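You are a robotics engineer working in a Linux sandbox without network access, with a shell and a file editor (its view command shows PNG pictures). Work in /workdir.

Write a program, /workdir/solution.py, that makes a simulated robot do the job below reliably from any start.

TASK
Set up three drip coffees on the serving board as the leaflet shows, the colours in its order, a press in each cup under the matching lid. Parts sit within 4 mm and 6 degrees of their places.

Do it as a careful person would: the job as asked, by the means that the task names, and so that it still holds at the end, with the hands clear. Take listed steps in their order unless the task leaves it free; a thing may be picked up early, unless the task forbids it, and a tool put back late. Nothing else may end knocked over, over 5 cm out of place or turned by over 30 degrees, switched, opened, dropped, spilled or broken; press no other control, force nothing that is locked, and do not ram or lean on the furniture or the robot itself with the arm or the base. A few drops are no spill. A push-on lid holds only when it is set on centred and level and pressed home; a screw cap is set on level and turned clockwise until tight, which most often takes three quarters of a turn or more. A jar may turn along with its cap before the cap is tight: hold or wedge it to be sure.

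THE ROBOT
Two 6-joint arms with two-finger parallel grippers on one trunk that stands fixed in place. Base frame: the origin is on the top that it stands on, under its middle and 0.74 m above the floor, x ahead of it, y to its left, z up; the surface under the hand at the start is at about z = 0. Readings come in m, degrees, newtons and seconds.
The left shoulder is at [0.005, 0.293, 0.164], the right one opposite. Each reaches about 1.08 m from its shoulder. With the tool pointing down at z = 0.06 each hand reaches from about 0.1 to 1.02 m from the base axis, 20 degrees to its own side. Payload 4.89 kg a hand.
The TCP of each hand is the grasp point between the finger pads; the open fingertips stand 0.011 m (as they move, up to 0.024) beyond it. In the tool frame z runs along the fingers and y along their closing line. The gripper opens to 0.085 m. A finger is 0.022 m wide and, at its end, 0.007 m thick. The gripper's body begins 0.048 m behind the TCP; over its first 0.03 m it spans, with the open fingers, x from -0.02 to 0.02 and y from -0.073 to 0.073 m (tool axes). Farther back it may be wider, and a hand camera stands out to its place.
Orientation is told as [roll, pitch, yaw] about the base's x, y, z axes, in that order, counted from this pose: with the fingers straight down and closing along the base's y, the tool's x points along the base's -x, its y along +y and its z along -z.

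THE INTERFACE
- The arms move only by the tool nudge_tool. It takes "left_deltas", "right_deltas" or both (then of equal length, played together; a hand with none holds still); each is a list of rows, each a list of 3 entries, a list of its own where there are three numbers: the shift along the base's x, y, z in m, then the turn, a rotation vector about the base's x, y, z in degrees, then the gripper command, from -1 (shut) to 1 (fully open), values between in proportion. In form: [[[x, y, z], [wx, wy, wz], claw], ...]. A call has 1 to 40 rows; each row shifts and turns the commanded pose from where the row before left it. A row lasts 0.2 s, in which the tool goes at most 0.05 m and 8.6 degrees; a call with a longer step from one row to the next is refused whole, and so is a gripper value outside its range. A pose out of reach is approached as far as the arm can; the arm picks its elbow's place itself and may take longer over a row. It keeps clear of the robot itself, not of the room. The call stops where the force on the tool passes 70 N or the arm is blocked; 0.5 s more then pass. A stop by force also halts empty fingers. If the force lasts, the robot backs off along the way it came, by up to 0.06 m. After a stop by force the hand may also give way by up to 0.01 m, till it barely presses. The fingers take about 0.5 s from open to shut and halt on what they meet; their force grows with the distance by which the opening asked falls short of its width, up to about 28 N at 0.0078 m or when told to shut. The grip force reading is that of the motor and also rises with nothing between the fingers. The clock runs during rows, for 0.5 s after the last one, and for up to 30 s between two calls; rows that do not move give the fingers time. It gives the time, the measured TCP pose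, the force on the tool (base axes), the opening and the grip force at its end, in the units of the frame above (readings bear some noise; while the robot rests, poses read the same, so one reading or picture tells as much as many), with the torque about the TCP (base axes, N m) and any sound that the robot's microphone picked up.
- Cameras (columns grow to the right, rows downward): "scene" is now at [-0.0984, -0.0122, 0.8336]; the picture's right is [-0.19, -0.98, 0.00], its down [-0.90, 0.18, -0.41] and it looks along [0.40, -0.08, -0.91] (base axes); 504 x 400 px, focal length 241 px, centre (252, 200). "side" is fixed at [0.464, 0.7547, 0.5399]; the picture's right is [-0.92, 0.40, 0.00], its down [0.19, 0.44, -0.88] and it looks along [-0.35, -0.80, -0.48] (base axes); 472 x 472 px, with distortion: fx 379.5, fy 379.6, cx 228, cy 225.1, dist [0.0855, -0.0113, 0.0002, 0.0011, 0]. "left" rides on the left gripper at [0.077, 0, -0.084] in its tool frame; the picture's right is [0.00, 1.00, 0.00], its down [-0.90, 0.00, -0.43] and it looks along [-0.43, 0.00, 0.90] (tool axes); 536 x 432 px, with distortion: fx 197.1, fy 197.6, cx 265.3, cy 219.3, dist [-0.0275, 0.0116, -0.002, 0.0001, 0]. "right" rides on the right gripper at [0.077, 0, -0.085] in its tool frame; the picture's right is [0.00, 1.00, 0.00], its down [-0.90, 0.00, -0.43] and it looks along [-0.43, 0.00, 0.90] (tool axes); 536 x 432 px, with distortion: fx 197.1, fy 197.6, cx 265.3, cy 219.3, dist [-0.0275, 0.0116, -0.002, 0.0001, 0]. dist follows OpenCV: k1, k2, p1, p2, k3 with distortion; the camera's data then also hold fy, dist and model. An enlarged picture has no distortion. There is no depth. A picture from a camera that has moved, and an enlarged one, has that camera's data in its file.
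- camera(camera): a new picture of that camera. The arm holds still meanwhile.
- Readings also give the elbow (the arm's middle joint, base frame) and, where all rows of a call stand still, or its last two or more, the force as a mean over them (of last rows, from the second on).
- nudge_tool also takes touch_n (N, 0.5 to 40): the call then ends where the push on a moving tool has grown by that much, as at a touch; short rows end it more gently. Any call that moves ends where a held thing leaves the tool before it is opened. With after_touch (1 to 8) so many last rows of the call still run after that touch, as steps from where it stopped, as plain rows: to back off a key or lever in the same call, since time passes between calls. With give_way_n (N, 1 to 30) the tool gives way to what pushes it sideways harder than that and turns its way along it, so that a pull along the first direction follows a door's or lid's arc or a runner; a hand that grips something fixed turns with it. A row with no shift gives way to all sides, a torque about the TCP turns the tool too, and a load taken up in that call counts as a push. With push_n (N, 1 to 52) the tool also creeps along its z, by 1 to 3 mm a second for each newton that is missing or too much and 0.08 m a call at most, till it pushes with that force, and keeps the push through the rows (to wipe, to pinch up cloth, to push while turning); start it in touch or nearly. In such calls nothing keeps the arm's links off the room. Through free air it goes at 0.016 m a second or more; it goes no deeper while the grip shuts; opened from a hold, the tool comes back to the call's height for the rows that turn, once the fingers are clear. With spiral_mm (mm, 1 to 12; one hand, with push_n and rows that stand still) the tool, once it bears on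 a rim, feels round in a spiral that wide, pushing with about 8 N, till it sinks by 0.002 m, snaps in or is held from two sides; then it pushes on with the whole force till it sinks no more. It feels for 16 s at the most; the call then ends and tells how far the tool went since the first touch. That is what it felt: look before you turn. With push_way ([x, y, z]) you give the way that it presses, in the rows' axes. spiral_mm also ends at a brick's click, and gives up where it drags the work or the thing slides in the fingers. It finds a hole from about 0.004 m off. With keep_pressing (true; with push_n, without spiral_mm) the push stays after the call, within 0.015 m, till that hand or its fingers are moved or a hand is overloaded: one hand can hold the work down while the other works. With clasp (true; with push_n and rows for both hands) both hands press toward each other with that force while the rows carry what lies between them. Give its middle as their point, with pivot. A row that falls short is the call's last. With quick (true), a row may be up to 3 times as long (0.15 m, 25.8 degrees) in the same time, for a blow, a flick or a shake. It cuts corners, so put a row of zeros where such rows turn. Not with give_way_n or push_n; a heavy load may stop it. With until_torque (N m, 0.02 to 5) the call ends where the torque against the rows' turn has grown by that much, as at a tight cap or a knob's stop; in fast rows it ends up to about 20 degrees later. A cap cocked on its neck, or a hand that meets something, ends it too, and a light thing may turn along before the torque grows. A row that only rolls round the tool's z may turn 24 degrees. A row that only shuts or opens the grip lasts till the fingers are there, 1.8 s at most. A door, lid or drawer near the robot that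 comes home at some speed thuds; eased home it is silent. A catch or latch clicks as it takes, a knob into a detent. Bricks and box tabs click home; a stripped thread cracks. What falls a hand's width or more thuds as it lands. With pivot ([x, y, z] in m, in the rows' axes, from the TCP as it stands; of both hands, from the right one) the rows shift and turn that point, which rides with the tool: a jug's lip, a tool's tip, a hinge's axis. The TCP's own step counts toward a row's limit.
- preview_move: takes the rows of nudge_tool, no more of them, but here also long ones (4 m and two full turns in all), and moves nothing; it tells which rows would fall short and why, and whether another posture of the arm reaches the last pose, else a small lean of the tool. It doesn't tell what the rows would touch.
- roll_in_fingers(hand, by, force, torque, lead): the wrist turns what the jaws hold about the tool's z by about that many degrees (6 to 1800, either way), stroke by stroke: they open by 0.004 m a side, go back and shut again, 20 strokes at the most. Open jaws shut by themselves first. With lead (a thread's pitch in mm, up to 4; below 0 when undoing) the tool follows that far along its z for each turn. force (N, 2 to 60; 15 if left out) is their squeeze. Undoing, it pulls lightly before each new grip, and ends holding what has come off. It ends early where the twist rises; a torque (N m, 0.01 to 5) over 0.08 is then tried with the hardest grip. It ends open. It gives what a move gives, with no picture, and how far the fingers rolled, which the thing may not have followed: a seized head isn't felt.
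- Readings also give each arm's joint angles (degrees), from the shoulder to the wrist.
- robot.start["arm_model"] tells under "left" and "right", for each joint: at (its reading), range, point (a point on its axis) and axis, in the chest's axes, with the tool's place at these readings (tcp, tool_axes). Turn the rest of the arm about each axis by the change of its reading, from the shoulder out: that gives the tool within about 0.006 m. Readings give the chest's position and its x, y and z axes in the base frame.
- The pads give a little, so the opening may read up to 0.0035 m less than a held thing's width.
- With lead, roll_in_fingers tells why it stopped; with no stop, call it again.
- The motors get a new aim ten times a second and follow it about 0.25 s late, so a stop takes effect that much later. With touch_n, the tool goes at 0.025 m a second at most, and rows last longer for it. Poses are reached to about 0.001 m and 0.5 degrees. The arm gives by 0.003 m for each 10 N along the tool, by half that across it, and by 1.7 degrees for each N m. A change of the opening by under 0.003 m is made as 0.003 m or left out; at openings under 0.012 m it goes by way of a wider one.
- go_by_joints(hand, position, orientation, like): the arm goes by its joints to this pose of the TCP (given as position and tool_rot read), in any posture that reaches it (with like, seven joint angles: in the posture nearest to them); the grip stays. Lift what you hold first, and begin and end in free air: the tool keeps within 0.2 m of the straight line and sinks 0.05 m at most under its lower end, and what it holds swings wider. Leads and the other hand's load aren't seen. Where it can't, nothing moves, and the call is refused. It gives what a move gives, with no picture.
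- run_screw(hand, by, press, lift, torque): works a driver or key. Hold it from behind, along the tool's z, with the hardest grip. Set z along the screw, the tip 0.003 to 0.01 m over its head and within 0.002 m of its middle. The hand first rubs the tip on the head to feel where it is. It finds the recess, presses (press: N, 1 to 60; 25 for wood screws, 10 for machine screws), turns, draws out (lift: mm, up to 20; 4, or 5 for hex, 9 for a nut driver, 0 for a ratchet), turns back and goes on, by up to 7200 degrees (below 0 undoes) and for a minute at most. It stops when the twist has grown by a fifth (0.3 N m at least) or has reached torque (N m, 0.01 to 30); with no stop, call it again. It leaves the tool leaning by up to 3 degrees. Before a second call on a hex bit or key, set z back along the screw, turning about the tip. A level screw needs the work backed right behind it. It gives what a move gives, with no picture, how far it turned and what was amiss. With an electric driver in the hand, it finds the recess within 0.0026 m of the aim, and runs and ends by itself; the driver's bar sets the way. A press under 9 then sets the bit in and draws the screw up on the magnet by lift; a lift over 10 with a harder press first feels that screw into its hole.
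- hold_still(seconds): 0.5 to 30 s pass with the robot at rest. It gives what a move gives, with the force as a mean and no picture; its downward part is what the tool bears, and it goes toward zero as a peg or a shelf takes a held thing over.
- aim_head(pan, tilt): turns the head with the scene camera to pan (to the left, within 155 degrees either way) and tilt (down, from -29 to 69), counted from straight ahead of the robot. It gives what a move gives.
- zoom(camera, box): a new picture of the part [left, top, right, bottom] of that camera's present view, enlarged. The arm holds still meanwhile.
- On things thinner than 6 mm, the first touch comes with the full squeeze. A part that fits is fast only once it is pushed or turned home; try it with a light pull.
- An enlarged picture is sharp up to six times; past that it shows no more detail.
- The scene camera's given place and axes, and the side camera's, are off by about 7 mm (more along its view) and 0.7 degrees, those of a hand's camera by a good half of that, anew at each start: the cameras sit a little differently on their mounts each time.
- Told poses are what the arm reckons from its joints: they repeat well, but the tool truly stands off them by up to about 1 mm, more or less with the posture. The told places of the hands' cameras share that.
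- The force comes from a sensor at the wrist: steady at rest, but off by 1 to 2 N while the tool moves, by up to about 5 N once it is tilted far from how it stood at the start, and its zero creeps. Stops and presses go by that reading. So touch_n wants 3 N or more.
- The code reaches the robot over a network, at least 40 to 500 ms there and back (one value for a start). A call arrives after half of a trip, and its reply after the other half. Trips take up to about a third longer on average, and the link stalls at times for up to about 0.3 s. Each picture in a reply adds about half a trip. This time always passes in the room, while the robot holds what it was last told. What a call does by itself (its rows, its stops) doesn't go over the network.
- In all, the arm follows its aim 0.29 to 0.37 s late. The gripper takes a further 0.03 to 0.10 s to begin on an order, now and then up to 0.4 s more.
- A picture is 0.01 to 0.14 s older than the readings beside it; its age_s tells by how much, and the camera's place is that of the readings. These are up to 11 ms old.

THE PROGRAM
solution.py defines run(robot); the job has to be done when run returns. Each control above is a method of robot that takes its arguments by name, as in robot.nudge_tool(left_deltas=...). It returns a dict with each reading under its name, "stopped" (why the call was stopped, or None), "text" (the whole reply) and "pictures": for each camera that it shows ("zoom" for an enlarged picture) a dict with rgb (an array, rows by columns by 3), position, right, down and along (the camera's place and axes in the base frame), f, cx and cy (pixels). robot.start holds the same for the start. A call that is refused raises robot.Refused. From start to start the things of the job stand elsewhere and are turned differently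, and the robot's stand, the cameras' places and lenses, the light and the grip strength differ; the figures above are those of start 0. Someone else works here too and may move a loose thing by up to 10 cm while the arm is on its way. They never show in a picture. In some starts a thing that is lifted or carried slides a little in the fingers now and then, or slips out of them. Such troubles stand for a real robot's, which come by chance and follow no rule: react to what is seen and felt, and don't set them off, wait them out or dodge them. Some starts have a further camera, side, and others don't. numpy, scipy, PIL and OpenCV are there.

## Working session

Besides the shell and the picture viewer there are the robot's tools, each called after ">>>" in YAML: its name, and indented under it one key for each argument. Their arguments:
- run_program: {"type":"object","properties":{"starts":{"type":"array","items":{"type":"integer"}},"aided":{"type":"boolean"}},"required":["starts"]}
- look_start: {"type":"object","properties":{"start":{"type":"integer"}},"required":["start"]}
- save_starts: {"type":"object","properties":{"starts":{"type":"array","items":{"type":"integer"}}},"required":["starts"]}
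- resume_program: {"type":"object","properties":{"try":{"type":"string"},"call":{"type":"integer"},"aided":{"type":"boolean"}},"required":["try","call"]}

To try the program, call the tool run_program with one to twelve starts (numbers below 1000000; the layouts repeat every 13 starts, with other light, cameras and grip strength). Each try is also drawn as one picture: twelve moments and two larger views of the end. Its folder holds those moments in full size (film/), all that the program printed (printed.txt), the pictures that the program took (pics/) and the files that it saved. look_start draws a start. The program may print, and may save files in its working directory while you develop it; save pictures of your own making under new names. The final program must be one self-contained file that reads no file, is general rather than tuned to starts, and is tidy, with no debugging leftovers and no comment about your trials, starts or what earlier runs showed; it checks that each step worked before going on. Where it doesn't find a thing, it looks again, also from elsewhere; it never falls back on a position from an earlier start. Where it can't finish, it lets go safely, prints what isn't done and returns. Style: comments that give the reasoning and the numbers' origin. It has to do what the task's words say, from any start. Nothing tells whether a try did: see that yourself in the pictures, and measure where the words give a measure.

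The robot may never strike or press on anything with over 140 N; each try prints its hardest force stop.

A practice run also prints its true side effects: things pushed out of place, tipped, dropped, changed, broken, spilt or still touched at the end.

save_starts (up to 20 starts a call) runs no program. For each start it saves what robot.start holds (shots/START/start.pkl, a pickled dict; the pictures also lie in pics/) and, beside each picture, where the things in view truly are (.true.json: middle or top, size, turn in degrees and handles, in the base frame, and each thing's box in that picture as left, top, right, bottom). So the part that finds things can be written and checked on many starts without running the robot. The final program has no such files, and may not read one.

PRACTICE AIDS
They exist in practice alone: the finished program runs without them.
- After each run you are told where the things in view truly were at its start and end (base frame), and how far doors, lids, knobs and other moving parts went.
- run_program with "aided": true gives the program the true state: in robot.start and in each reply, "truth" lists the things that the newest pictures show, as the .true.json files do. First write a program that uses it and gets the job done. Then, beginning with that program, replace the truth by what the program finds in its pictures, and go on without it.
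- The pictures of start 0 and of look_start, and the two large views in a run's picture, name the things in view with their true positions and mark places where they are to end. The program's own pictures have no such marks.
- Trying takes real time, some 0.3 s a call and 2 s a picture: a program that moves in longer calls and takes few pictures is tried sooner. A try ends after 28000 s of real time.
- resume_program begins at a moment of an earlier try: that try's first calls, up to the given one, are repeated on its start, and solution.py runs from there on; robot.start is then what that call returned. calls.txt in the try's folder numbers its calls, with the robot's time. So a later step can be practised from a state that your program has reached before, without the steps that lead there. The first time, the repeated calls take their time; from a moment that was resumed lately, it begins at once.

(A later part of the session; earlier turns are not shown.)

View /workdir/runs/011_start6/film.png

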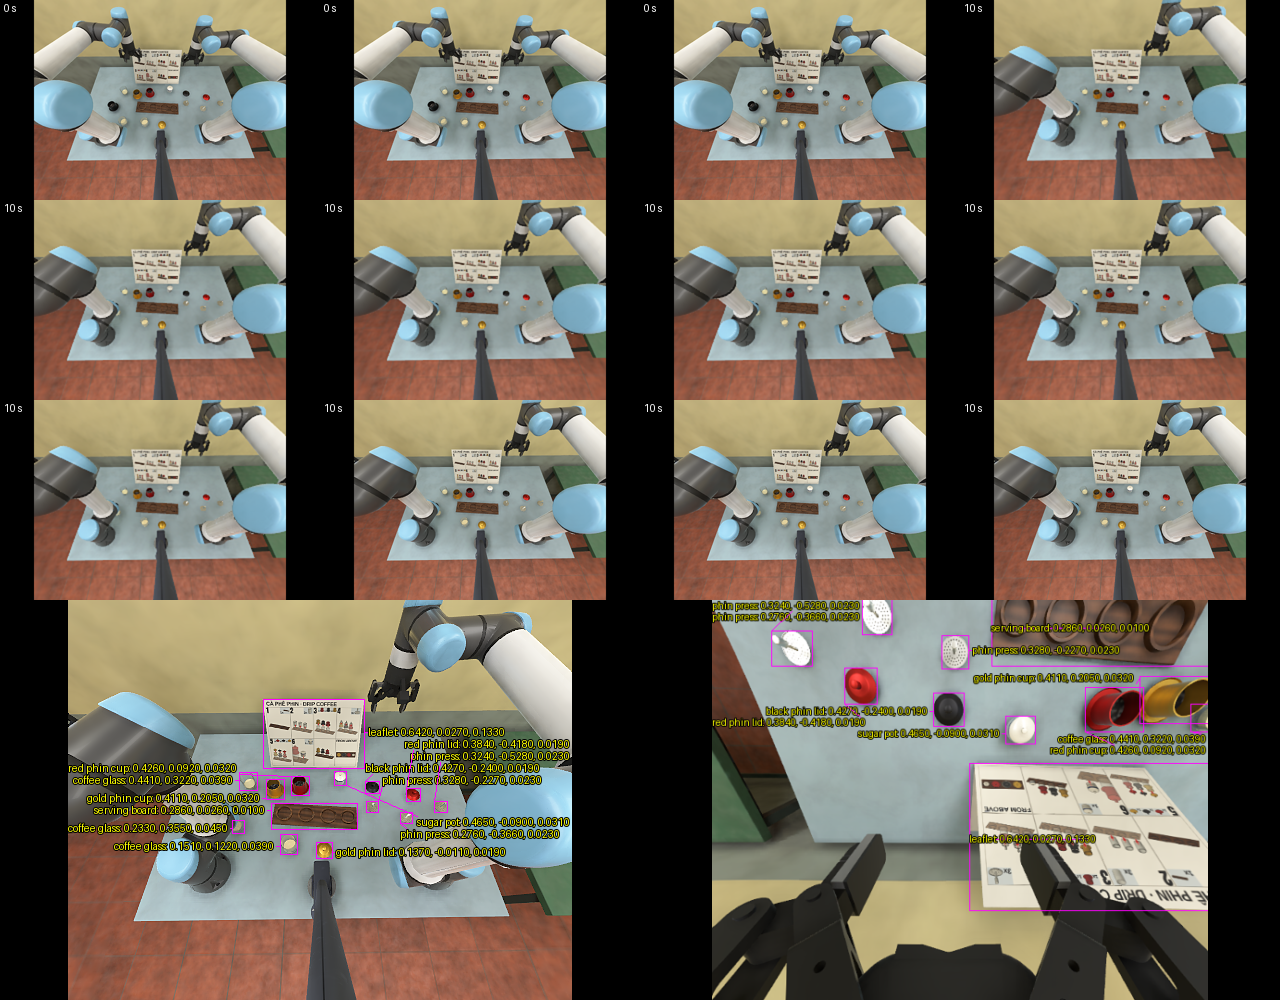

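```bash
cd /workdir && ls -la . src dev runs | head -100 && cat src/a_head.py src/b_world.py
```

```text
.:
total 76
drwxr-xr-x  9 agent agent  4096 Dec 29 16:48 .
drwxr-xr-x 22 root  root   4096 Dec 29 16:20 ..
drwxr-xr-x  2 agent agent  4096 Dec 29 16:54 dev
drwxr-xr-x  2 agent agent  4096 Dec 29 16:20 pics
drwxr-xr-x 23 agent agent  4096 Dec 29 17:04 runs
drwxr-xr-x 15 agent agent  4096 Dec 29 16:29 shots
-rw-r--r--  1 agent agent 37619 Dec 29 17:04 solution.py
drwxr-xr-x  2 agent agent  4096 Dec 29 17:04 src
drwxr-xr-x  3 agent agent  4096 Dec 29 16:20 start0
drwxr-xr-x  2 agent agent  4096 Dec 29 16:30 view

dev:
total 48
drwxr-xr-x 2 agent agent  4096 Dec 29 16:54 .
drwxr-xr-x 9 agent agent  4096 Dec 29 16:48 ..
-rw-r--r-- 1 agent agent 10173 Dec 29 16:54 aided_job.py
-rw-r--r-- 1 agent agent  1786 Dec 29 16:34 exp_base.py
-rw-r--r-- 1 agent agent  1033 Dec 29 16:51 layouts.py
-rw-r--r-- 1 agent agent   466 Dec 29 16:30 mont.py
-rw-r--r-- 1 agent agent   917 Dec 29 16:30 overview.py
-rw-r--r-- 1 agent agent   937 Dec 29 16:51 plan_test.py
-rw-r--r-- 1 agent agent   487 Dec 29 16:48 probe_an.py
-rw-r--r-- 1 agent agent  1261 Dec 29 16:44 q1.py

runs:
total 92
drwxr-xr-x 23 agent agent 4096 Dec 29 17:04 .
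drwxr-xr-x  9 agent agent 4096 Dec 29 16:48 ..
drwxr-xr-x  4 agent agent 4096 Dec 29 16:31 002_start0
drwxr-xr-x  4 agent agent 4096 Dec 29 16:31 003_start0
drwxr-xr-x  4 agent agent 4096 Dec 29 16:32 004_start0
drwxr-xr-x  4 agent agent 4096 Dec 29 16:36 005_start0
drwxr-xr-x  4 agent agent 4096 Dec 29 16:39 006_start0
drwxr-xr-x  4 agent agent 4096 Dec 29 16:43 007_start0
drwxr-xr-x  4 agent agent 4096 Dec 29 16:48 008_start0
drwxr-xr-x  4 agent agent 4096 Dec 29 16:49 009_start0
drwxr-xr-x  4 agent agent 4096 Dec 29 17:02 010_start0
drwxr-xr-x  4 agent agent 4096 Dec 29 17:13 011_start1
drwxr-xr-x  4 agent agent 4096 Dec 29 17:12 011_start10
drwxr-xr-x  4 agent agent 4096 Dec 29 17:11 011_start11
drwxr-xr-x  4 agent agent 4096 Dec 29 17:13 011_start12
drwxr-xr-x  4 agent agent 4096 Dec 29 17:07 011_start2
drwxr-xr-x  4 agent agent 4096 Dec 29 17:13 011_start3
drwxr-xr-x  4 agent agent 4096 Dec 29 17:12 011_start4
drwxr-xr-x  4 agent agent 4096 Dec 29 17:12 011_start5
drwxr-xr-x  4 agent agent 4096 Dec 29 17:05 011_start6
drwxr-xr-x  4 agent agent 4096 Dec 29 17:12 011_start7
drwxr-xr-x  4 agent agent 4096 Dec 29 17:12 011_start8
drwxr-xr-x  4 agent agent 4096 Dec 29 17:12 011_start9

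src:
total 44
drwxr-xr-x 2 agent agent 4096 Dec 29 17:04 .
drwxr-xr-x 9 agent agent 4096 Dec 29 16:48 ..
-rw-r--r-- 1 agent agent 1481 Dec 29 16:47 a_head.py
-rw-r--r-- 1 agent agent 3981 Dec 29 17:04 b_world.py
-rw-r--r-- 1 agent agent 6802 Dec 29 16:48 c_arm.py
-rw-r--r-- 1 agent agent 9256 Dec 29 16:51 d_plan.py
-rw-r--r-- 1 agent agent 5926 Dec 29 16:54 e_hand.py
"""Set up three drip coffees (phin filters) on the serving board, as the leaflet shows.

The leaflet's steps are: a glass into each large ring, a cup onto each glass in the drawn order
of colours, a press into each cup, the matching lid onto each cup, the sugar pot into the small ring.

Outline
  1. The head camera surveys the table and reads the colour order off the leaflet.
  2. Each hand camera's mounting error is measured on the board, whose shape is known.
  3. Each part is moved by the hand and the hand posture that leave the most room. It is looked at
     again just before the grasp, measured in the fingers, lowered by touch and looked at once more.

Lengths are in metres and angles in degrees unless a name says otherwise. The sizes of the parts,
the board and the gripper were measured in enlarged pictures.
"""
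import itertools
from dataclasses import dataclass, field

import cv2
import numpy as np
from scipy import ndimage
from scipy.spatial.transform import Rotation

UP = np.array([0.0, 0.0, 1.0])
SIDES = ("left", "right")
COLOURS = ("red", "gold", "black")


def turn(axis, degrees):
    """Rotation matrix (or a stack of them) about one of the base's axes."""
    return Rotation.from_euler(axis, degrees, degrees=True).as_matrix()


def unit(v):
    return v / np.maximum(np.linalg.norm(v, axis=-1, keepdims=True), 1e-12)


def wrap(degrees):
    return (degrees + 180.0) % 360.0 - 180.0


def at_height(xy, z):
    return np.array([xy[0], xy[1], z])


# ---------------------------------------------------------------------------------------------
# The parts, the board and the leaflet
# ---------------------------------------------------------------------------------------------

@dataclass(frozen=True)
class Kind:
    """A kind of part. All are round; heights count from the part's foot."""
    height: float
    blocks: tuple       # upright cylinders (radius, top) that enclose it
    width: float        # the opening that is read when it is held
    tip_z: float        # where the fingertips are when it is held
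    open_to_take: float
    open_to_leave: float
    seat_z: float       # height of its foot above the table in the finished set
    entry: float        # how far above that it first meets its seat's rim


KINDS = {
    "glass": Kind(0.078, ((0.0295, 0.078),), 0.058, 0.049, 0.082, 0.072, 0.008, 0.012),
    "cup": Kind(0.064, ((0.040, 0.011), (0.030, 0.064)), 0.0585, 0.036, 0.082, 0.072, 0.079, 0.006),
    # The fingers open only a little inside the cup, whose bore is 55 mm.
    "press": Kind(0.046, ((0.0255, 0.004), (0.006, 0.046)), 0.0117, 0.030, 0.040, 0.021, 0.104, 0.040),
    "lid": Kind(0.037, ((0.0315, 0.012), (0.02, 0.02), (0.008, 0.037)), 0.014, 0.0235, 0.042, 0.030, 0.136, 0.007),
    "pot": Kind(0.061, ((0.026, 0.052), (0.007, 0.061)), 0.0515, 0.025, 0.076, 0.064, 0.008, 0.012),
}

BOARD_HALF = (0.18, 0.05)
SLAB_Z, RING_Z = 0.008, 0.020
# Each ring's place along the board, inner and outer radius. The board's axis points to the small one.
RINGS = ((-0.130, 0.0285, 0.034), (-0.036, 0.0285, 0.034), (0.058, 0.0285, 0.034), (0.143, 0.025, 0.0305))
LEAFLET_HALF_WIDTH, LEAFLET_DEPTH, LEAFLET_TOP = 0.21, 0.19, 0.265


@dataclass(eq=False)
class Part:
    kind: str
    colour: str         # "" for the kinds that come in one colour
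    xy: np.ndarray
    z: float = 0.0
    ring: int = None    # which ring it has been set over; None while it is loose

    @property
    def spec(self):
        return KINDS[self.kind]

    @property
    def name(self):
        return f"{self.colour} {self.kind}".strip()


@dataclass
class World:
    parts: list = field(default_factory=list)
    board: np.ndarray = None      # x, y of its middle, and its yaw
    leaflet: np.ndarray = None    # x, y of the middle of its lower edge, and the yaw it leans back to

    def ring_xy(self, ring):
        return self.board[:2] + RINGS[ring][0] * turn("z", self.board[2])[:2, 0]

    def loose(self):
        return [p for p in self.parts if p.ring is None]

    def stack(self, ring):
        return [p for p in self.parts if p.ring == ring]

    def gap(self, balls, without=()):
        """Smallest gap between balls (N, K, 4) and the things on the table, for each of N poses."""
        x, y, z, r = np.moveaxis(balls, 2, 0)
        blocks = [(*p.xy, radius, p.z + top) for p in self.parts if p not in without
                  for radius, top in p.spec.blocks]
        gaps = [z - r]
        for bx, by, radius, top in blocks:
            gaps.append(np.hypot(np.maximum(np.hypot(x - bx, y - by) - radius, 0), np.maximum(z - top, 0)) - r)
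        if self.board is not None:
            along, across = self.local(self.board, x, y)
            gaps.append(np.max([np.abs(along) - BOARD_HALF[0], np.abs(across) - BOARD_HALF[1], z - RING_Z], 0) - r)
        if self.leaflet is not None:
            behind, across = self.local(self.leaflet, x, y)
            before_face = (z * LEAFLET_DEPTH - behind * LEAFLET_TOP) / np.hypot(LEAFLET_DEPTH, LEAFLET_TOP)
            # Its place is known only from the head camera, hence the extra 10 mm.
            gaps.append(np.max([before_face, np.abs(across) - LEAFLET_HALF_WIDTH, z - LEAFLET_TOP], 0) - r - 0.01)
        return np.min(gaps, axis=(0, 2))

    @staticmethod
    def local(pose, x, y):
        c, s = np.cos(np.radians(pose[2])), np.sin(np.radians(pose[2]))
        return (x - pose[0]) * c + (y - pose[1]) * s, (y - pose[1]) * c - (x - pose[0]) * s
```

```bash
cd /workdir && cat src/c_arm.py src/d_plan.py
```

```text
# ---------------------------------------------------------------------------------------------
# The robot's shape, for telling how much room a pose leaves
# ---------------------------------------------------------------------------------------------

# Link lengths and sideways offsets, from robot.start["arm_model"].
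SHOULDER_Z, UPPER_ARM, FOREARM = 0.164, 0.425, 0.392
UPPER_ARM_OFFSET, WRIST_OFFSET, WRIST_LINK, WRIST_TO_TCP = 0.138, 0.134, 0.100, 0.242
FULL_OPENING = 0.085
FINGERS_DOWN = np.diag([-1.0, 1.0, -1.0])   # the tool's axes at roll = pitch = yaw = 0
# The head's mast as balls (x, y, z, radius): its foot, the lug on the foot, the pole leaning back.
MAST = np.array([[0, 0, 0.03, 0.05], [0, 0, 0.07, 0.05], [0.045, 0, 0.095, 0.03]]
                + [[-0.02 - 0.11 * t, 0, 0.12 + 0.7 * t, 0.035] for t in np.linspace(0, 1, 16)])


def tool_axes(yaw, lean=0.0):
    """The tool turned by yaw and leant about its closing line; a positive lean raises the camera."""
    return turn("z", yaw) @ turn("y", lean) @ FINGERS_DOWN


def fingertip(opening):
    """How far the tips stand beyond the TCP. The fingers swing on 57 mm links, 11 to 24 mm."""
    return 0.024 - 0.057 + np.sqrt(0.057 ** 2 - (opening / 2 - 0.0063) ** 2)


def gripper_balls(opening):
    """The gripper as balls (x, y, z, radius) in the tool frame."""
    half, tip = opening / 2, fingertip(opening)
    finger = [(x, half + 0.005 + out, tip - back, 0.006)
              for x in (-0.006, 0.006) for back, out in ((0.005, 0), (0.015, 0.003), (0.027, 0.003))]
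    elbow_y = 0.048 + 0.12 * opening
    finger += [(0, half + 0.017, tip - 0.047, 0.015), (0, (half + 0.017 + elbow_y) / 2, -0.06, 0.016),
               (0, elbow_y, -0.085, 0.017), (0, 0.015, -0.068, 0.021)]
    body = [(0, 0, -0.105, 0.04), (0, 0, -0.135, 0.04), (0, 0, -0.17, 0.04),
            (-0.043, 0, -0.082, 0.021), (-0.043, 0, -0.1, 0.021),      # the block opposite the camera
            (0.055, 0, -0.105, 0.015), (0.081, 0, -0.093, 0.023)]      # the camera and its bracket
    return np.array(finger + [(x, -y, z, r) for x, y, z, r in finger] + body)


def ball_chain(start, end, count, radius):
    """Balls along a link, for N poses at once: (N, count, 4)."""
    t = np.linspace(0, 1, count)[None, :, None]
    centres = start[:, None] * (1 - t) + end[:, None] * t
    return np.concatenate([centres, np.full(centres.shape[:2] + (1,), radius)], axis=2)


def gap_between(a, b):
    """Smallest gap between two sets of balls, (N, A, 4) and (N or 1, B, 4), for each of N poses."""
    apart = np.linalg.norm(a[:, :, None, :3] - b[:, None, :, :3], axis=3)
    return (apart - a[:, :, None, 3] - b[:, None, :, 3]).min(axis=(1, 2))


@dataclass
class Body:
    """One arm at N poses: its balls, and whether each pose is within the joints' ranges."""
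    root: np.ndarray      # base, shoulder housing and upper arm
    middle: np.ndarray    # elbow and forearm
    hand: np.ndarray      # wrist and gripper
    reached: np.ndarray

    def balls(self):
        return np.concatenate([self.root, self.middle, self.hand], axis=1)


class ArmShape:
    """Inverse kinematics of one arm in its usual posture: elbow up, wrist ahead of the forearm."""

    def __init__(self, side, model):
        self.base = np.array(model["point"][0][:2] + [0.0])
        self.sign = 1.0 if side == "left" else -1.0    # the arms are mirror images

    def polar(self, tcp, axes):
        """Heading of the arm's plane, and the wrist's distance from the base within that plane."""
        wrist = tcp - WRIST_TO_TCP * axes[..., 2] - self.base
        distance = np.maximum(np.hypot(wrist[..., 0], wrist[..., 1]), WRIST_OFFSET)
        heading = np.arctan2(wrist[..., 1], wrist[..., 0]) + self.sign * np.arcsin(WRIST_OFFSET / distance)
        return np.degrees(heading), np.sqrt(distance ** 2 - WRIST_OFFSET ** 2)

    def directions(self, heading):
        """Unit vectors along the arm's plane and toward the side that the shoulder stands out to."""
        c, s = np.cos(np.radians(heading)), np.sin(np.radians(heading))
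        return np.stack([c, s, 0 * c], -1), self.sign * np.stack([s, -c, 0 * c], -1)

    def from_polar(self, heading, reach, height, twist, lean):
        """Poses from the polar description; twist is the tool's yaw counted from the heading."""
        ahead, aside = self.directions(heading)
        axes = tool_axes(heading + twist, lean)
        tcp = self.base + reach[..., None] * ahead + WRIST_OFFSET * aside + WRIST_TO_TCP * axes[..., 2]
        tcp[..., 2] = height
        return tcp, axes

    def body(self, tcp, axes, opening):
        heading, reach = self.polar(tcp, axes)
        ahead, aside = self.directions(heading)
        wrist = tcp - WRIST_TO_TCP * axes[:, :, 2]
        link = self.sign * unit(np.cross(aside, axes[:, :, 2]))
        wrist_root = wrist - WRIST_LINK * link
        hub = np.broadcast_to(self.base + SHOULDER_Z * UP, wrist.shape)
        out, up = ((wrist_root - hub) * ahead).sum(1), wrist_root[:, 2] - SHOULDER_Z
        span = np.hypot(out, up)
        bend = np.arccos(np.clip((span ** 2 - UPPER_ARM ** 2 - FOREARM ** 2) / (2 * UPPER_ARM * FOREARM), -1, 1))
        lift = np.arctan2(out, up) - np.arctan2(FOREARM * np.sin(bend), UPPER_ARM + FOREARM * np.cos(bend))
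        elbow = hub + UPPER_ARM * (np.sin(lift)[:, None] * ahead + np.cos(lift)[:, None] * UP)
        twist = np.arctan2((axes[:, :, 1] * link).sum(1), -(axes[:, :, 0] * link).sum(1))
        # A few degrees inside the joints' ranges, and well away from the singular postures.
        reached = ((reach > 0.07) & (np.degrees(bend) > 20) & (np.degrees(bend) < 160)
                   & (np.degrees(lift) > -88) & (np.abs(np.degrees(twist)) < 168) & (np.abs(heading) < 165))
        grip = gripper_balls(opening)
        grip = np.concatenate([tcp[:, None] + np.einsum("nij,kj->nki", axes, grip[:, :3]),
                               np.broadcast_to(grip[:, 3:], (len(tcp), len(grip), 1))], axis=2)
        offset = UPPER_ARM_OFFSET * aside
        root = [ball_chain(hub - 0.15 * UP, hub - 0.12 * UP, 2, 0.076), ball_chain(hub - 0.08 * UP, hub, 3, 0.062),
                ball_chain(hub + 0.05 * aside, hub + 0.155 * aside, 4, 0.062),
                ball_chain(hub + offset, elbow + offset, 10, 0.055)]
        middle = [ball_chain(elbow + 0.155 * aside, elbow, 4, 0.062),
                  ball_chain(elbow, wrist_root - WRIST_OFFSET * aside, 9, 0.046)]
        hand = [ball_chain(wrist_root - (WRIST_OFFSET + 0.01) * aside, wrist_root, 4, 0.044),
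                ball_chain(wrist_root - 0.02 * link, wrist, 4, 0.044),
                ball_chain(wrist - 0.02 * axes[:, :, 2], wrist + 0.04 * axes[:, :, 2], 2, 0.044), grip]
        return Body(*(np.concatenate(group, axis=1) for group in (root, middle, hand)), reached)


# ---------------------------------------------------------------------------------------------
# Planning: which hand, how turned, and along which way
# ---------------------------------------------------------------------------------------------

# Gaps that the ball model has to show. The first three are where preview_move starts to object.
KEEP_FROM_OWN_ARM, KEEP_FROM_OTHER_ARM, KEEP_FROM_MAST, KEEP_FROM_THINGS = 0.027, 0.028, 0.004, 0.004
AMPLE_ROOM = 0.014                  # more room than this is not worth a worse posture
CARRY_CLEARANCE = 0.02
TALLEST_LOOSE = KINDS["glass"].height
CAMERA_IN_TOOL = np.array([0.077, 0.0, -0.084])
YAWS = np.arange(-180.0, 180.0, 10.0)
LEANS = (0.0, 12.0, 24.0, 36.0, 46.0)
MOST_LEAN_IN_CUP = 12.0             # with more, the fingers would meet the cup's rim
# Where an idle arm waits: its heading, counted outward. It stays above the leaflet's height.
PARK_HEADINGS = (120.0, 150.0, 80.0, 20.0)
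PARK_REACH, PARK_HEIGHT = 0.36, 0.36


def grasp_offset(kind, axes):
    """From a part's foot to the TCP that holds it.

    The point 12 mm behind the fingertips lies on the part's axis. A leaning pad's corner hangs
    lower than its middle, so the hold is that much higher.
    """
    spec, along = KINDS[kind], axes[..., 2]
    lean_sine = np.hypot(along[..., 0], along[..., 1])[..., None]
    return (spec.tip_z + 0.012 + 0.006 * lean_sine) * UP - (fingertip(spec.width) - 0.012) * along


def carry_height(kind, foot_z):
    """How high a part's foot travels at the least: over any loose thing, and over its seat's rim."""
    return max(TALLEST_LOOSE + CARRY_CLEARANCE, foot_z + KINDS[kind].entry + CARRY_CLEARANCE + 0.005)


def look_past_load(target, tcp_z, axes):
    """The TCP from which the camera sees a target beside the held part, not behind it.

    A ray parallel to the tool's z passes the widest part, the cup's flange, with 37 mm to spare.
    """
    camera, along = axes @ CAMERA_IN_TOOL, axes[..., 2]
    distance = (target[2] - tcp_z - camera[..., 2]) / along[..., 2]
    return target - distance[..., None] * along - camera


@dataclass
class Plan:
    part: Part
    side: str
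    park: float
    lean: float
    take_yaw: float
    leave_yaw: float
    cost: float


class Planner:
    def __init__(self, world, shapes):
        self.world, self.shapes = world, shapes

    def parked(self, side, heading):
        shape = self.shapes[side]
        return shape.from_polar(*np.array([[shape.sign * heading], [PARK_REACH], [PARK_HEIGHT], [0.0], [0.0]]))

    def room(self, side, tcp, axes, opening, other, without=(), keep=KEEP_FROM_THINGS):
        """By how much each pose exceeds the gaps it has to keep; below zero it can't be used."""
        body = self.shapes[side].body(tcp, axes, opening)
        room = np.full(len(tcp), -1.0)
        ok = body.reached
        if ok.any():
            balls = body.balls()[ok]
            room[ok] = np.min([gap_between(body.hand[ok], body.root[ok]) - KEEP_FROM_OWN_ARM,
                               gap_between(balls, MAST[None]) - KEEP_FROM_MAST,
                               gap_between(balls, other) - KEEP_FROM_OTHER_ARM,
                               self.world.gap(body.hand[ok], without) - keep,
                               self.world.gap(balls[:, 5:-body.hand.shape[1]]) - KEEP_FROM_THINGS], axis=0)
        return room

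    def room_to_take(self, side, part, axes, other):
        grasp = at_height(part.xy, part.z) + grasp_offset(part.kind, axes)
        return np.min([self.room(side, grasp + rise * UP, axes, part.spec.open_to_take, other, (part,))
                       for rise in (0.0, 0.035, 0.08, 0.14)], axis=0)

    def room_to_leave(self, side, part, foot, axes, other):
        seat = [p for p in self.world.parts if np.linalg.norm(p.xy - foot[:2]) < 0.02]
        down = foot + grasp_offset(part.kind, axes)
        rise = carry_height(part.kind, foot[2]) - foot[2]
        poses = [down, down + 0.4 * rise * UP, down + rise * UP,
                 look_past_load(foot + part.spec.entry * UP, down[:, 2] + rise, axes)]
        return np.min([self.room(side, tcp, axes, part.spec.open_to_leave, other, [part] + seat)
                       for tcp in poses], axis=0)

    def posture_cost(self, side, xy, axes, room):
        """Little room costs most; a wrist turned far from its middle costs a little."""
        heading, _ = self.shapes[side].polar(np.broadcast_to(at_height(xy, 0), (len(axes), 3)), axes)
        cost = np.maximum(AMPLE_ROOM - room, 0) / AMPLE_ROOM * 3 + np.abs(wrap(YAWS - heading)) / 300
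        return np.where(room < 0, np.inf, cost)

    def plans(self, part, foot, parks, busy):
        """Ways to bring a part's foot to a place, best first.

        parks lists the headings at which each arm can wait; busy is the arm that is at work.
        """
        found = []
        in_cup = part.kind == "press" and foot[2] > 0.05
        for lean in LEANS:
            if (in_cup and lean > MOST_LEAN_IN_CUP) or any(p.cost < lean / 12 + 0.8 for p in found):
                break
            axes = tool_axes(YAWS, lean)
            for side, idle in (SIDES, SIDES[::-1]):
                for rank, park in enumerate(parks[idle]):
                    other = self.shapes[idle].body(*self.parked(idle, park), FULL_OPENING).balls()
                    take = self.posture_cost(side, part.xy, axes, self.room_to_take(side, part, axes, other))
                    if np.isinf(take.min()):
                        continue
                    leave = self.posture_cost(side, foot, axes, self.room_to_leave(side, part, foot, axes, other))
                    both = take[:, None] + leave[None] + np.abs(wrap(YAWS[:, None] - YAWS[None])) / 400
                    i, j = np.unravel_index(both.argmin(), both.shape)
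                    cost = both[i, j] + lean / 12 + 0.3 * (rank > 0) + 0.5 * (side != busy)
                    if np.isfinite(cost):
                        found.append(Plan(part, side, park, lean, YAWS[i], YAWS[j], cost))
                        if both[i, j] < 1.0:
                            break
        return sorted(found, key=lambda p: p.cost)

    def route(self, side, start, goal, opening, other, load=None):
        """Legs (up, across, down) from one pose to another, or None if there is no free way.

        The way across swings round the arm's own base, as the arm itself does. It is as low as the
        things under it allow. load is the held part and its foot's place in the tool frame.
        """
        shape = self.shapes[side]
        ends = []
        for tcp, axes in (start, goal):
            heading, reach = shape.polar(tcp, axes)
            yaw, lean, _ = Rotation.from_matrix(axes @ FINGERS_DOWN).as_euler("ZYX", degrees=True)
            ends.append(np.array([heading, reach, 0.0, wrap(yaw - heading), lean]))
        t = np.linspace(0, 1, 41)
        across = ends[0] + t[:, None] * (ends[1] - ends[0])
        lowest = max(min(start[0][2], goal[0][2]), TALLEST_LOOSE + 0.045)
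        for height, bulge in itertools.product(np.arange(lowest, 0.46, 0.02), (0.0, 0.06, 0.14, -0.12)):
            polar = across.copy()
            polar[:, 1] += bulge * np.sin(np.pi * t)
            polar[:, 2] = np.maximum(height, start[0][2] + t * (goal[0][2] - start[0][2]))
            tcp, axes = shape.from_polar(*polar.T)
            # What the ends differ by from the polar form (a slight roll) is blended in along the way.
            for weight, end, index in ((1 - t, start, 0), (t, goal, -1)):
                rest = Rotation.from_matrix(axes[index].T @ end[1]).as_rotvec()
                axes = axes @ Rotation.from_rotvec(weight[:, None] * rest).as_matrix()
                tcp[:, :2] += weight[:, None] * (end[0] - tcp[index])[:2]
            without = [load[0]] if load else []
            room = self.room(side, tcp, axes, opening, other, without, CARRY_CLEARANCE)
            if load:
                room = np.minimum(room, self.room_under_load(tcp, axes, *load))
            # A way may begin or end in a tight spot, if it gets no tighter than that.
            ends_room = self.room(side, tcp[[0, -1]], axes[[0, -1]], opening, other, without)
            if room.min() >= 0 or (height > 0.3 and room.min() >= min(ends_room.min(), 0) - 0.002 > -0.03):
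                return [straight(start, (tcp[0], axes[0])), (tcp, axes), straight((tcp[-1], axes[-1]), goal)]
        return None

    def room_under_load(self, tcp, axes, part, foot_in_tool):
        foot = tcp + axes @ foot_in_tool
        angle = np.radians(np.arange(0, 360, 45))
        rim = part.spec.blocks[0][0] * np.column_stack([np.cos(angle), np.sin(angle), 0 * angle])
        points = np.concatenate([foot[:, None] + rim, foot[:, None]], axis=1)
        gap = self.world.gap(np.concatenate([points, np.zeros(points.shape[:2] + (1,))], axis=2), [part])
        return np.minimum(gap, foot[:, 2] - TALLEST_LOOSE) - (CARRY_CLEARANCE - 0.003)


def straight(start, goal):
    """A leg from one pose to another: the TCP goes straight and the tool turns evenly."""
    t = np.linspace(0, 1, 9)[:, None]
    swing = Rotation.from_matrix(goal[1] @ start[1].T).as_rotvec()
    return start[0] + t * (goal[0] - start[0]), Rotation.from_rotvec(t * swing).as_matrix() @ start[1]
```

```bash
cd /workdir && cat src/e_hand.py dev/aided_job.py
```

```text
# ---------------------------------------------------------------------------------------------
# Moving a hand
# ---------------------------------------------------------------------------------------------

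ROW_SHIFT, ROW_TURN, MOST_ROWS = 0.042, 8.0, 40     # a little under what a row and a call may hold
TOUCH_N = 4.0                                       # the force reads up to 2 N off while moving


class Setback(Exception):
    """A step did not go as planned; the job looks at the table again and makes a new plan."""


class Hand:
    """One arm's moves. Rows count from the commanded pose, so that pose is kept track of as aim."""

    def __init__(self, robot, side):
        self.robot, self.side = robot, side
        self.reply = robot.start
        self.aim = self.pose()
        self.opening = FULL_OPENING
        self.load = None      # the part that is held
        self.parked_at = None

    def pose(self):
        axes = Rotation.from_euler("xyz", self.reply[f"{self.side}_tool_rot"], degrees=True).as_matrix()
        return np.array(self.reply[f"{self.side}_position"]), axes @ FINGERS_DOWN

    @property
    def width(self):
        return self.reply[f"{self.side}_grip_width"]

    @property
    def force(self):
        return np.array(self.reply[f"{self.side}_contact_force"])

    def row(self, shift=(0, 0, 0), swing=(0, 0, 0)):
        return [[float(v) for v in shift], [float(v) for v in swing], 2 * self.opening / FULL_OPENING - 1]

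    def rows(self, legs, step):
        """Rows along the legs. Each leg starts and ends slowly, so that no corner is cut."""
        rows = []
        for tcp, axes in legs:
            swings = Rotation.from_matrix(axes[1:] @ axes[:-1].transpose(0, 2, 1)).as_rotvec()
            effort = np.maximum(np.linalg.norm(np.diff(tcp, axis=0), axis=1) / step,
                                np.degrees(np.linalg.norm(swings, axis=1)) / ROW_TURN)
            done = np.concatenate([[0], np.cumsum(effort + 1e-9)])
            if done[-1] < 1e-3:
                continue
            count = int(np.ceil(done[-1])) + (2 if done[-1] > 1 else 0)
            pace = np.minimum(1.0, (np.minimum(np.arange(count), np.arange(count)[::-1]) + 0.8) / 2.3)
            while done[-1] * pace.max() > pace.sum():
                pace = np.insert(pace, len(pace) // 2, pace.max())
            at = np.interp(np.concatenate([[0], np.cumsum(pace)]) / pace.sum() * done[-1], done, np.arange(len(done)))
            i = np.minimum(at.astype(int), len(swings) - 1)
            part = (at - i)[:, None]
            points = tcp[i] + part * (tcp[i + 1] - tcp[i])
            turns = Rotation.from_rotvec(part * swings[i]) * Rotation.from_matrix(axes[i])
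            rows += [self.row(points[k + 1] - points[k], (turns[k + 1] * turns[k].inv()).as_rotvec(degrees=True))
                     for k in range(len(pace))]
        return rows

    def send(self, rows, **options):
        """Plays the rows; tells why they were stopped, or None."""
        for first in range(0, len(rows), MOST_ROWS):
            self.reply = self.robot.nudge_tool(**{f"{self.side}_deltas": rows[first:first + MOST_ROWS]}, **options)
            if self.reply["stopped"] or "as far as the arm can" in self.reply["text"]:
                self.aim = self.pose()
                return self.reply["stopped"] or "out of reach"
        return None

    def can_follow(self, legs):
        """Whether the robot itself finds every pose of the legs within reach."""
        rows = self.rows(legs, ROW_SHIFT)
        merge = -(-len(rows) // MOST_ROWS)      # a preview takes longer rows, but no more of them
        merged = []
        for first in range(0, len(rows), max(merge, 1)):
            swing = Rotation.identity()
            for row in rows[first:first + merge]:
                swing = Rotation.from_rotvec(row[1], degrees=True) * swing
            merged.append(self.row(np.sum([r[0] for r in rows[first:first + merge]], 0), swing.as_rotvec(degrees=True)))
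        return not merged or "short" not in self.robot.preview_move(**{f"{self.side}_deltas": merged})["text"]

    def follow(self, legs, step=ROW_SHIFT):
        self.parked_at = None
        stopped = self.send(self.rows(legs, step) + [self.row()])
        if stopped:
            raise Setback(f"the {self.side} hand was stopped: {stopped}")
        self.aim = legs[-1][0][-1], legs[-1][1][-1]
        if np.linalg.norm(self.pose()[0] - self.aim[0]) > 0.006:
            self.aim = self.pose()
            raise Setback(f"the {self.side} hand did not get where it was sent")

    def go(self, tcp, axes=None, step=ROW_SHIFT):
        self.follow([straight(self.aim, (tcp, self.aim[1] if axes is None else axes))], step)

    def settle(self, within=0.0005):
        """Takes out what the joints' play has left. The play then acts the other way, hence 0.7."""
        for _ in range(3):
            tcp, axes = self.pose()
            miss = self.aim[0] - tcp
            swing = Rotation.from_matrix(self.aim[1] @ axes.T).as_rotvec(degrees=True)
            if np.linalg.norm(miss[:2]) < within and abs(miss[2]) < 0.001 and np.linalg.norm(swing) < 0.6:
                return
            if self.send([self.row(0.7 * miss, 0.5 * swing), self.row()]):
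                raise Setback(f"the {self.side} hand was stopped while settling")

    def lower(self, depth, step):
        """Goes straight down until it touches something; tells whether it did."""
        count = max(int(np.ceil(depth / step)), 1)
        goal = self.aim[0] - depth * UP, self.aim[1]
        stopped = self.send([self.row((0, 0, -depth / count))] * count, touch_n=TOUCH_N)
        if not stopped:
            self.aim = goal
        elif "force" not in stopped:
            raise Setback(f"the {self.side} hand was stopped: {stopped}")
        return bool(stopped)

    def set_opening(self, opening):
        self.opening = opening
        self.send([self.row()])

import pickle,time,sys,os
sys.path.insert(0,'.')
class Log:
    def __init__(s,robot): s.r=robot; s.start=robot.start; s.Refused=robot.Refused; s.n=0; s.calls=[]; s.tag=None; s.truth=robot.start.get('truth'); s.last=robot.start
    def __getattr__(s,name):
        def f(**k):
            r=getattr(s.r,name)(**k); s.n+=1
            s.calls.append(dict(n=s.n,name=name,args=k,tag=s.tag,real=time.time(),reply={a:b for a,b in r.items() if a!='pictures'},pics={c:{a:b for a,b in p.items() if a!='rgb'} for c,p in r.get('pictures',{}).items()}))
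            if 'truth' in r: s.truth=r['truth']
            return r
        return f
LOG=[]
def say(*a): LOG.append(' '.join(str(x) for x in a))
np.set_printoptions(precision=4,suppress=True)
def kc(t):
    w=t['name'].split(); return (w[-1] if w[-1] in KINDS else None, w[0] if w[0] in COLOURS else '')
class Job:
    def __init__(s,robot):
        s.robot=robot; s.world=World(); s.hands={h:Hand(robot,h) for h in SIDES}
        s.planner=Planner(s.world,{h:ArmShape(h,robot.start['arm_model'][h]) for h in SIDES}); s.busy='left'
    def other(s,side):
        o=SIDES[side=='left']; t,a=s.hands[o].aim
        return s.planner.shapes[o].body(t[None],a[None],FULL_OPENING).balls()
    def travel(s,h,tcp,axes,load=None):
        legs=s.planner.route(h.side,h.aim,(tcp,axes),max(h.opening,h.width),s.other(h.side),load)
        if legs is None: raise Setback(f'no route {h.side} {h.aim[0]} {tcp}')
        if not h.can_follow(legs): say('PREVIEW refuses route',s.robot.calls[-1]['reply']['text'])
        h.follow(legs)
    def park(s,side,heading):
        h=s.hands[side]
        if h.parked_at==heading: return
        t,a=s.planner.parked(side,heading); s.travel(h,t[0],a[0]); h.parked_at=heading
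    def shot(s,h,tag,centre=None,radius=0):
        s.robot.tag=tag
        if centre is None: s.robot.camera(camera=h.side)
        else:
            t,a=h.pose(); d=a.T@(centre-t)-CAMERA_IN_TOOL
            z=d@[-0.43,0,0.903]; u=265+197*d[1]/z; v=219+197*(d@[-0.903,0,-0.43])/z; r=197*radius/z
            s.robot.zoom(camera=h.side,box=[int(max(u-r,0)),int(max(v-r,0)),int(min(u+r,536)),int(min(v+r,432))])
        s.robot.tag=None; s.sync()
    def sync(s):
        T=[t for t in s.robot.truth]
        for t in T:
            if t['name']=='serving board':
                b=np.array(t['centre'][:2]+[t['yaw']])
                if s.world.board is not None and np.abs(b-s.world.board)[:2].max()>0.0015: say('BOARD MOVED',s.world.board,b)
                s.world.board=b
        ids=[t for t in T if kc(t)[0]]
        for t in ids:
            k,c=kc(t); xy=np.array(t['centre'][:2]); same=[p for p in s.world.parts if (p.kind,p.colour)==(k,c)]
            if t['foot_top_z'][0]>0.003 and any(h.load and h.load.kind==k for h in s.hands.values()) and not any(p.ring is not None and np.linalg.norm(p.xy-xy)<0.01 for p in same): continue
            near=min(same,key=lambda p:np.linalg.norm(p.xy-xy),default=None)
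            if near is not None and np.linalg.norm(near.xy-xy)<0.012: near.xy=xy
            elif len(same)<(3 if k in('glass','press') else 1): s.world.parts.append(Part(k,c,xy))
            else:
                free=[p for p in same if not any(kc(u)==(k,c) and np.linalg.norm(p.xy-u['centre'][:2])<0.012 for u in ids)]
                near=min(free,key=lambda p:np.linalg.norm(p.xy-xy)); say('MOVED',near.name,near.xy,xy,'call',s.robot.n,t); near.xy=xy
    def truth_of(s,part,at):
        T=[t for t in s.robot.truth if kc(t)==(part.kind,part.colour)]
        t=min(T,key=lambda t:np.linalg.norm(np.array(t['centre'])-at),default=None)
        return t and (np.array(t['centre']),t['tilt'])
    def survey(s):
        for t in s.robot.start['truth']:
            if t['name']=='leaflet':
                a=np.radians(t['yaw']+90); s.world.leaflet=np.array([t['centre'][0]-0.0965*np.cos(a),t['centre'][1]-0.0965*np.sin(a),t['yaw']+90])
        s.sync()
        for h in s.hands.values(): h.go(at_height(h.aim[0],PARK_HEIGHT))
        for side in SIDES: s.park(side,120.0)
        s.robot.aim_head(pan=0,tilt=62)
        s.robot.tag='scene'; p=s.robot.camera(camera='scene')['pictures']['scene']; s.sync()
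        def box(x0,x1,y0,y1,z1):
            X=np.array(list(itertools.product((x0,x1),(y0,y1),(0,z1))))-p['position']; z=X@p['along']
            u=p['cx']+p['f']*(X@p['right'])/z; v=p['cy']+p['f']*(X@p['down'])/z
            return [int(max(u.min(),0)),int(max(v.min(),0)),int(min(u.max(),504)),int(min(v.max(),400))]
        s.robot.tag='tile'
        for (x0,x1),(y0,y1) in itertools.product(((-0.06,0.3),(0.22,0.58)),((-0.68,-0.18),(-0.26,0.26),(0.18,0.68))):
            s.robot.zoom(camera='scene',box=box(x0,x1,y0,y1,0.05))
        s.robot.tag='leaflet'; L=s.world.leaflet
        s.robot.zoom(camera='scene',box=box(L[0]-0.03,L[0]+0.22,L[1]-0.24,L[1]+0.24,0.27)); s.robot.tag=None
    def calibrate(s,h):
        b=s.world.board; sg=1 if h.side=='left' else -1
        for yaw,z,lean in ((sg*60,0.16,0),(-sg*20,0.27,15),(-sg*110,0.16,0)):
            axes=tool_axes(yaw,lean); tcp=look_past_load(at_height(b,0),z,axes)+0.035*axes[:,0]*[1,1,0]
            try: s.travel(h,tcp,axes)
            except Setback as e: say('calib',e); continue
            s.shot(h,'calib')
        s.calibrated.add(h.side)
    def transfer(s,plan,foot,ring):
        part=plan.part; h=s.hands[plan.side]; spec=part.spec
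        s.park(SIDES[plan.side=='left'],plan.park); s.busy=plan.side
        if h.side not in s.calibrated: s.calibrate(h)
        axes=tool_axes(plan.take_yaw,plan.lean); off=grasp_offset(part.kind,axes); xy0=part.xy.copy()
        h.opening=spec.open_to_take
        s.travel(h,at_height(part.xy,0)+off+0.14*UP,axes); s.shot(h,('hover',part.name))
        if np.linalg.norm(part.xy-xy0)>0.008: raise Setback('moved at hover')
        rise=spec.height-spec.tip_z+0.008
        h.go(at_height(part.xy,0)+off+rise*UP); s.shot(h,('near',part.name),at_height(part.xy,spec.height/2),0.06)
        if np.linalg.norm(part.xy-xy0)>0.008: raise Setback('moved at near')
        h.settle()
        if h.lower(rise,0.005): h.go(h.aim[0]+0.06*UP); raise Setback('touched on the way down')
        h.set_opening(0.0); say('  grasp',h.width,h.force,h.pose()[0]-(at_height(part.xy,0)+off))
        if abs(h.width-spec.width)>0.004: h.set_opening(spec.open_to_take); h.go(h.aim[0]+0.1*UP); raise Setback('width')
        h.load=part; held=axes.T@(-off)
        axes=tool_axes(plan.leave_yaw,plan.lean); off=grasp_offset(part.kind,axes)
        top=carry_height(part.kind,foot[2])+off[2]
        def report(m):
            t,a=h.pose(); c=t+a@held+spec.height/2*UP; tr=s.truth_of(part,c)
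            say('  ',m,'in hand err',tr and (np.round((tr[0]-c)*1000,1),tr[1]),'w',h.width)
            return tr[0]-c if tr else np.zeros(3)
        s.travel(h,look_past_load(foot+spec.entry*UP,top,axes),axes,(part,held))
        s.shot(h,('look',part.name)); s.shot(h,('target',part.name),foot+spec.entry*UP,0.055); e=report('look')
        if ring is not None:
            under=[p for p in s.world.stack(ring) if p.kind in('glass','cup')]
            foot=at_height(under[-1].xy if under else s.world.ring_xy(ring),foot[2])
        if np.linalg.norm(e)>0.002: off=off-e
        h.follow([straight(h.aim,(at_height(foot+off,top),axes)),straight((at_height(foot+off,top),axes),(foot+off+(spec.entry+0.008)*UP,axes))])
        s.shot(h,('held',part.name),h.pose()[0]-off+spec.height/2*UP,0.06); report('held')
        h.settle()
        touched=h.lower(spec.entry+0.008+0.012,0.003)
        say('  placed',touched,'foot z',(h.pose()[0]-off)[2].round(4),'nominal',foot[2],'xy err',((h.pose()[0]-off-foot)[:2]*1000).round(1),h.force)
        h.set_opening(spec.open_to_leave); h.load=None
        part.xy=foot[:2].copy(); part.z=foot[2]; part.ring=ring
        h.go(h.aim[0]+(spec.height-spec.tip_z+0.025)*UP,step=0.02)
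        s.shot(h,('after',part.name),foot+spec.height/2*UP,0.065)
        tr=s.truth_of(part,foot+spec.height/2*UP); say('  after',tr and (np.round((tr[0]-foot-spec.height/2*UP)*1000,1),tr[1]))
    def run(s):
        s.calibrated=set(); s.survey(); parks={h:PARK_HEADINGS for h in SIDES}; bad=0
        for kind in KINDS:
            while bad<4:
                todo=[p for p in s.world.loose() if p.kind==kind]
                if not todo: break
                part=todo[0]
                ring=3 if kind=='pot' else COLOURS.index(part.colour) if part.colour else 3-len(todo)
                foot=at_height(s.world.ring_xy(ring),part.spec.seat_z)
                plans=s.planner.plans(part,foot,parks,s.busy)
                if not plans:
                    g=np.array(list(itertools.product(np.arange(0.1,0.5,0.02),np.arange(-0.5,0.5,0.02),[0.0],[0.0])))
                    g[:,2]=0.2; g=g[(s.world.gap((g*[1,1,0,0]+[0,0,1,0])[:,None]-[0,0,1,0],[part])>=0)]
                    sp=[q[:2] for q in g if min(np.linalg.norm(q[:2]-p.xy) for p in s.world.parts if p is not part)>0.1 and np.linalg.norm(np.abs(q[:2])-[0.06,0.42])>0.27 and np.abs(World.local(s.world.board,*q[:2])).dot([0,1])>0.1 and np.linalg.norm(q[:2])>0.17]
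                    sp.sort(key=lambda q:np.linalg.norm(q-part.xy)); ring=None
                    for q in sp[:10]:
                        foot=at_height(q,0); plans=s.planner.plans(part,foot,parks,s.busy)
                        if plans: break
                p=plans[0]; say(part.name,part.xy,'->',ring,foot,p.side,'park',p.park,'lean',p.lean,p.take_yaw,p.leave_yaw,round(p.cost,1),'call',s.robot.n)
                try: s.transfer(p,foot,ring)
                except Setback as e:
                    say('SETBACK',e); print('SETBACK',part.name,str(e)[:150]); bad+=1; h=s.hands[p.side]
                    if h.load:
                        s.shot(h,('lost',part.name)); s.robot.hold_still(seconds=1); s.shot(h,('lost',part.name)); say(h.width,h.reply['text'],s.truth_of(part,h.pose()[0])); return
        for side in SIDES: s.park(side,120.0)
def run(robot):
    r=Log(robot)
    try: Job(r).run()
    finally:
        pickle.dump(r.calls,open('calls.pkl','wb')); open('log.txt','w').write('\n'.join(LOG))
        print('real',round(time.time()-r.calls[0]['real']))
```

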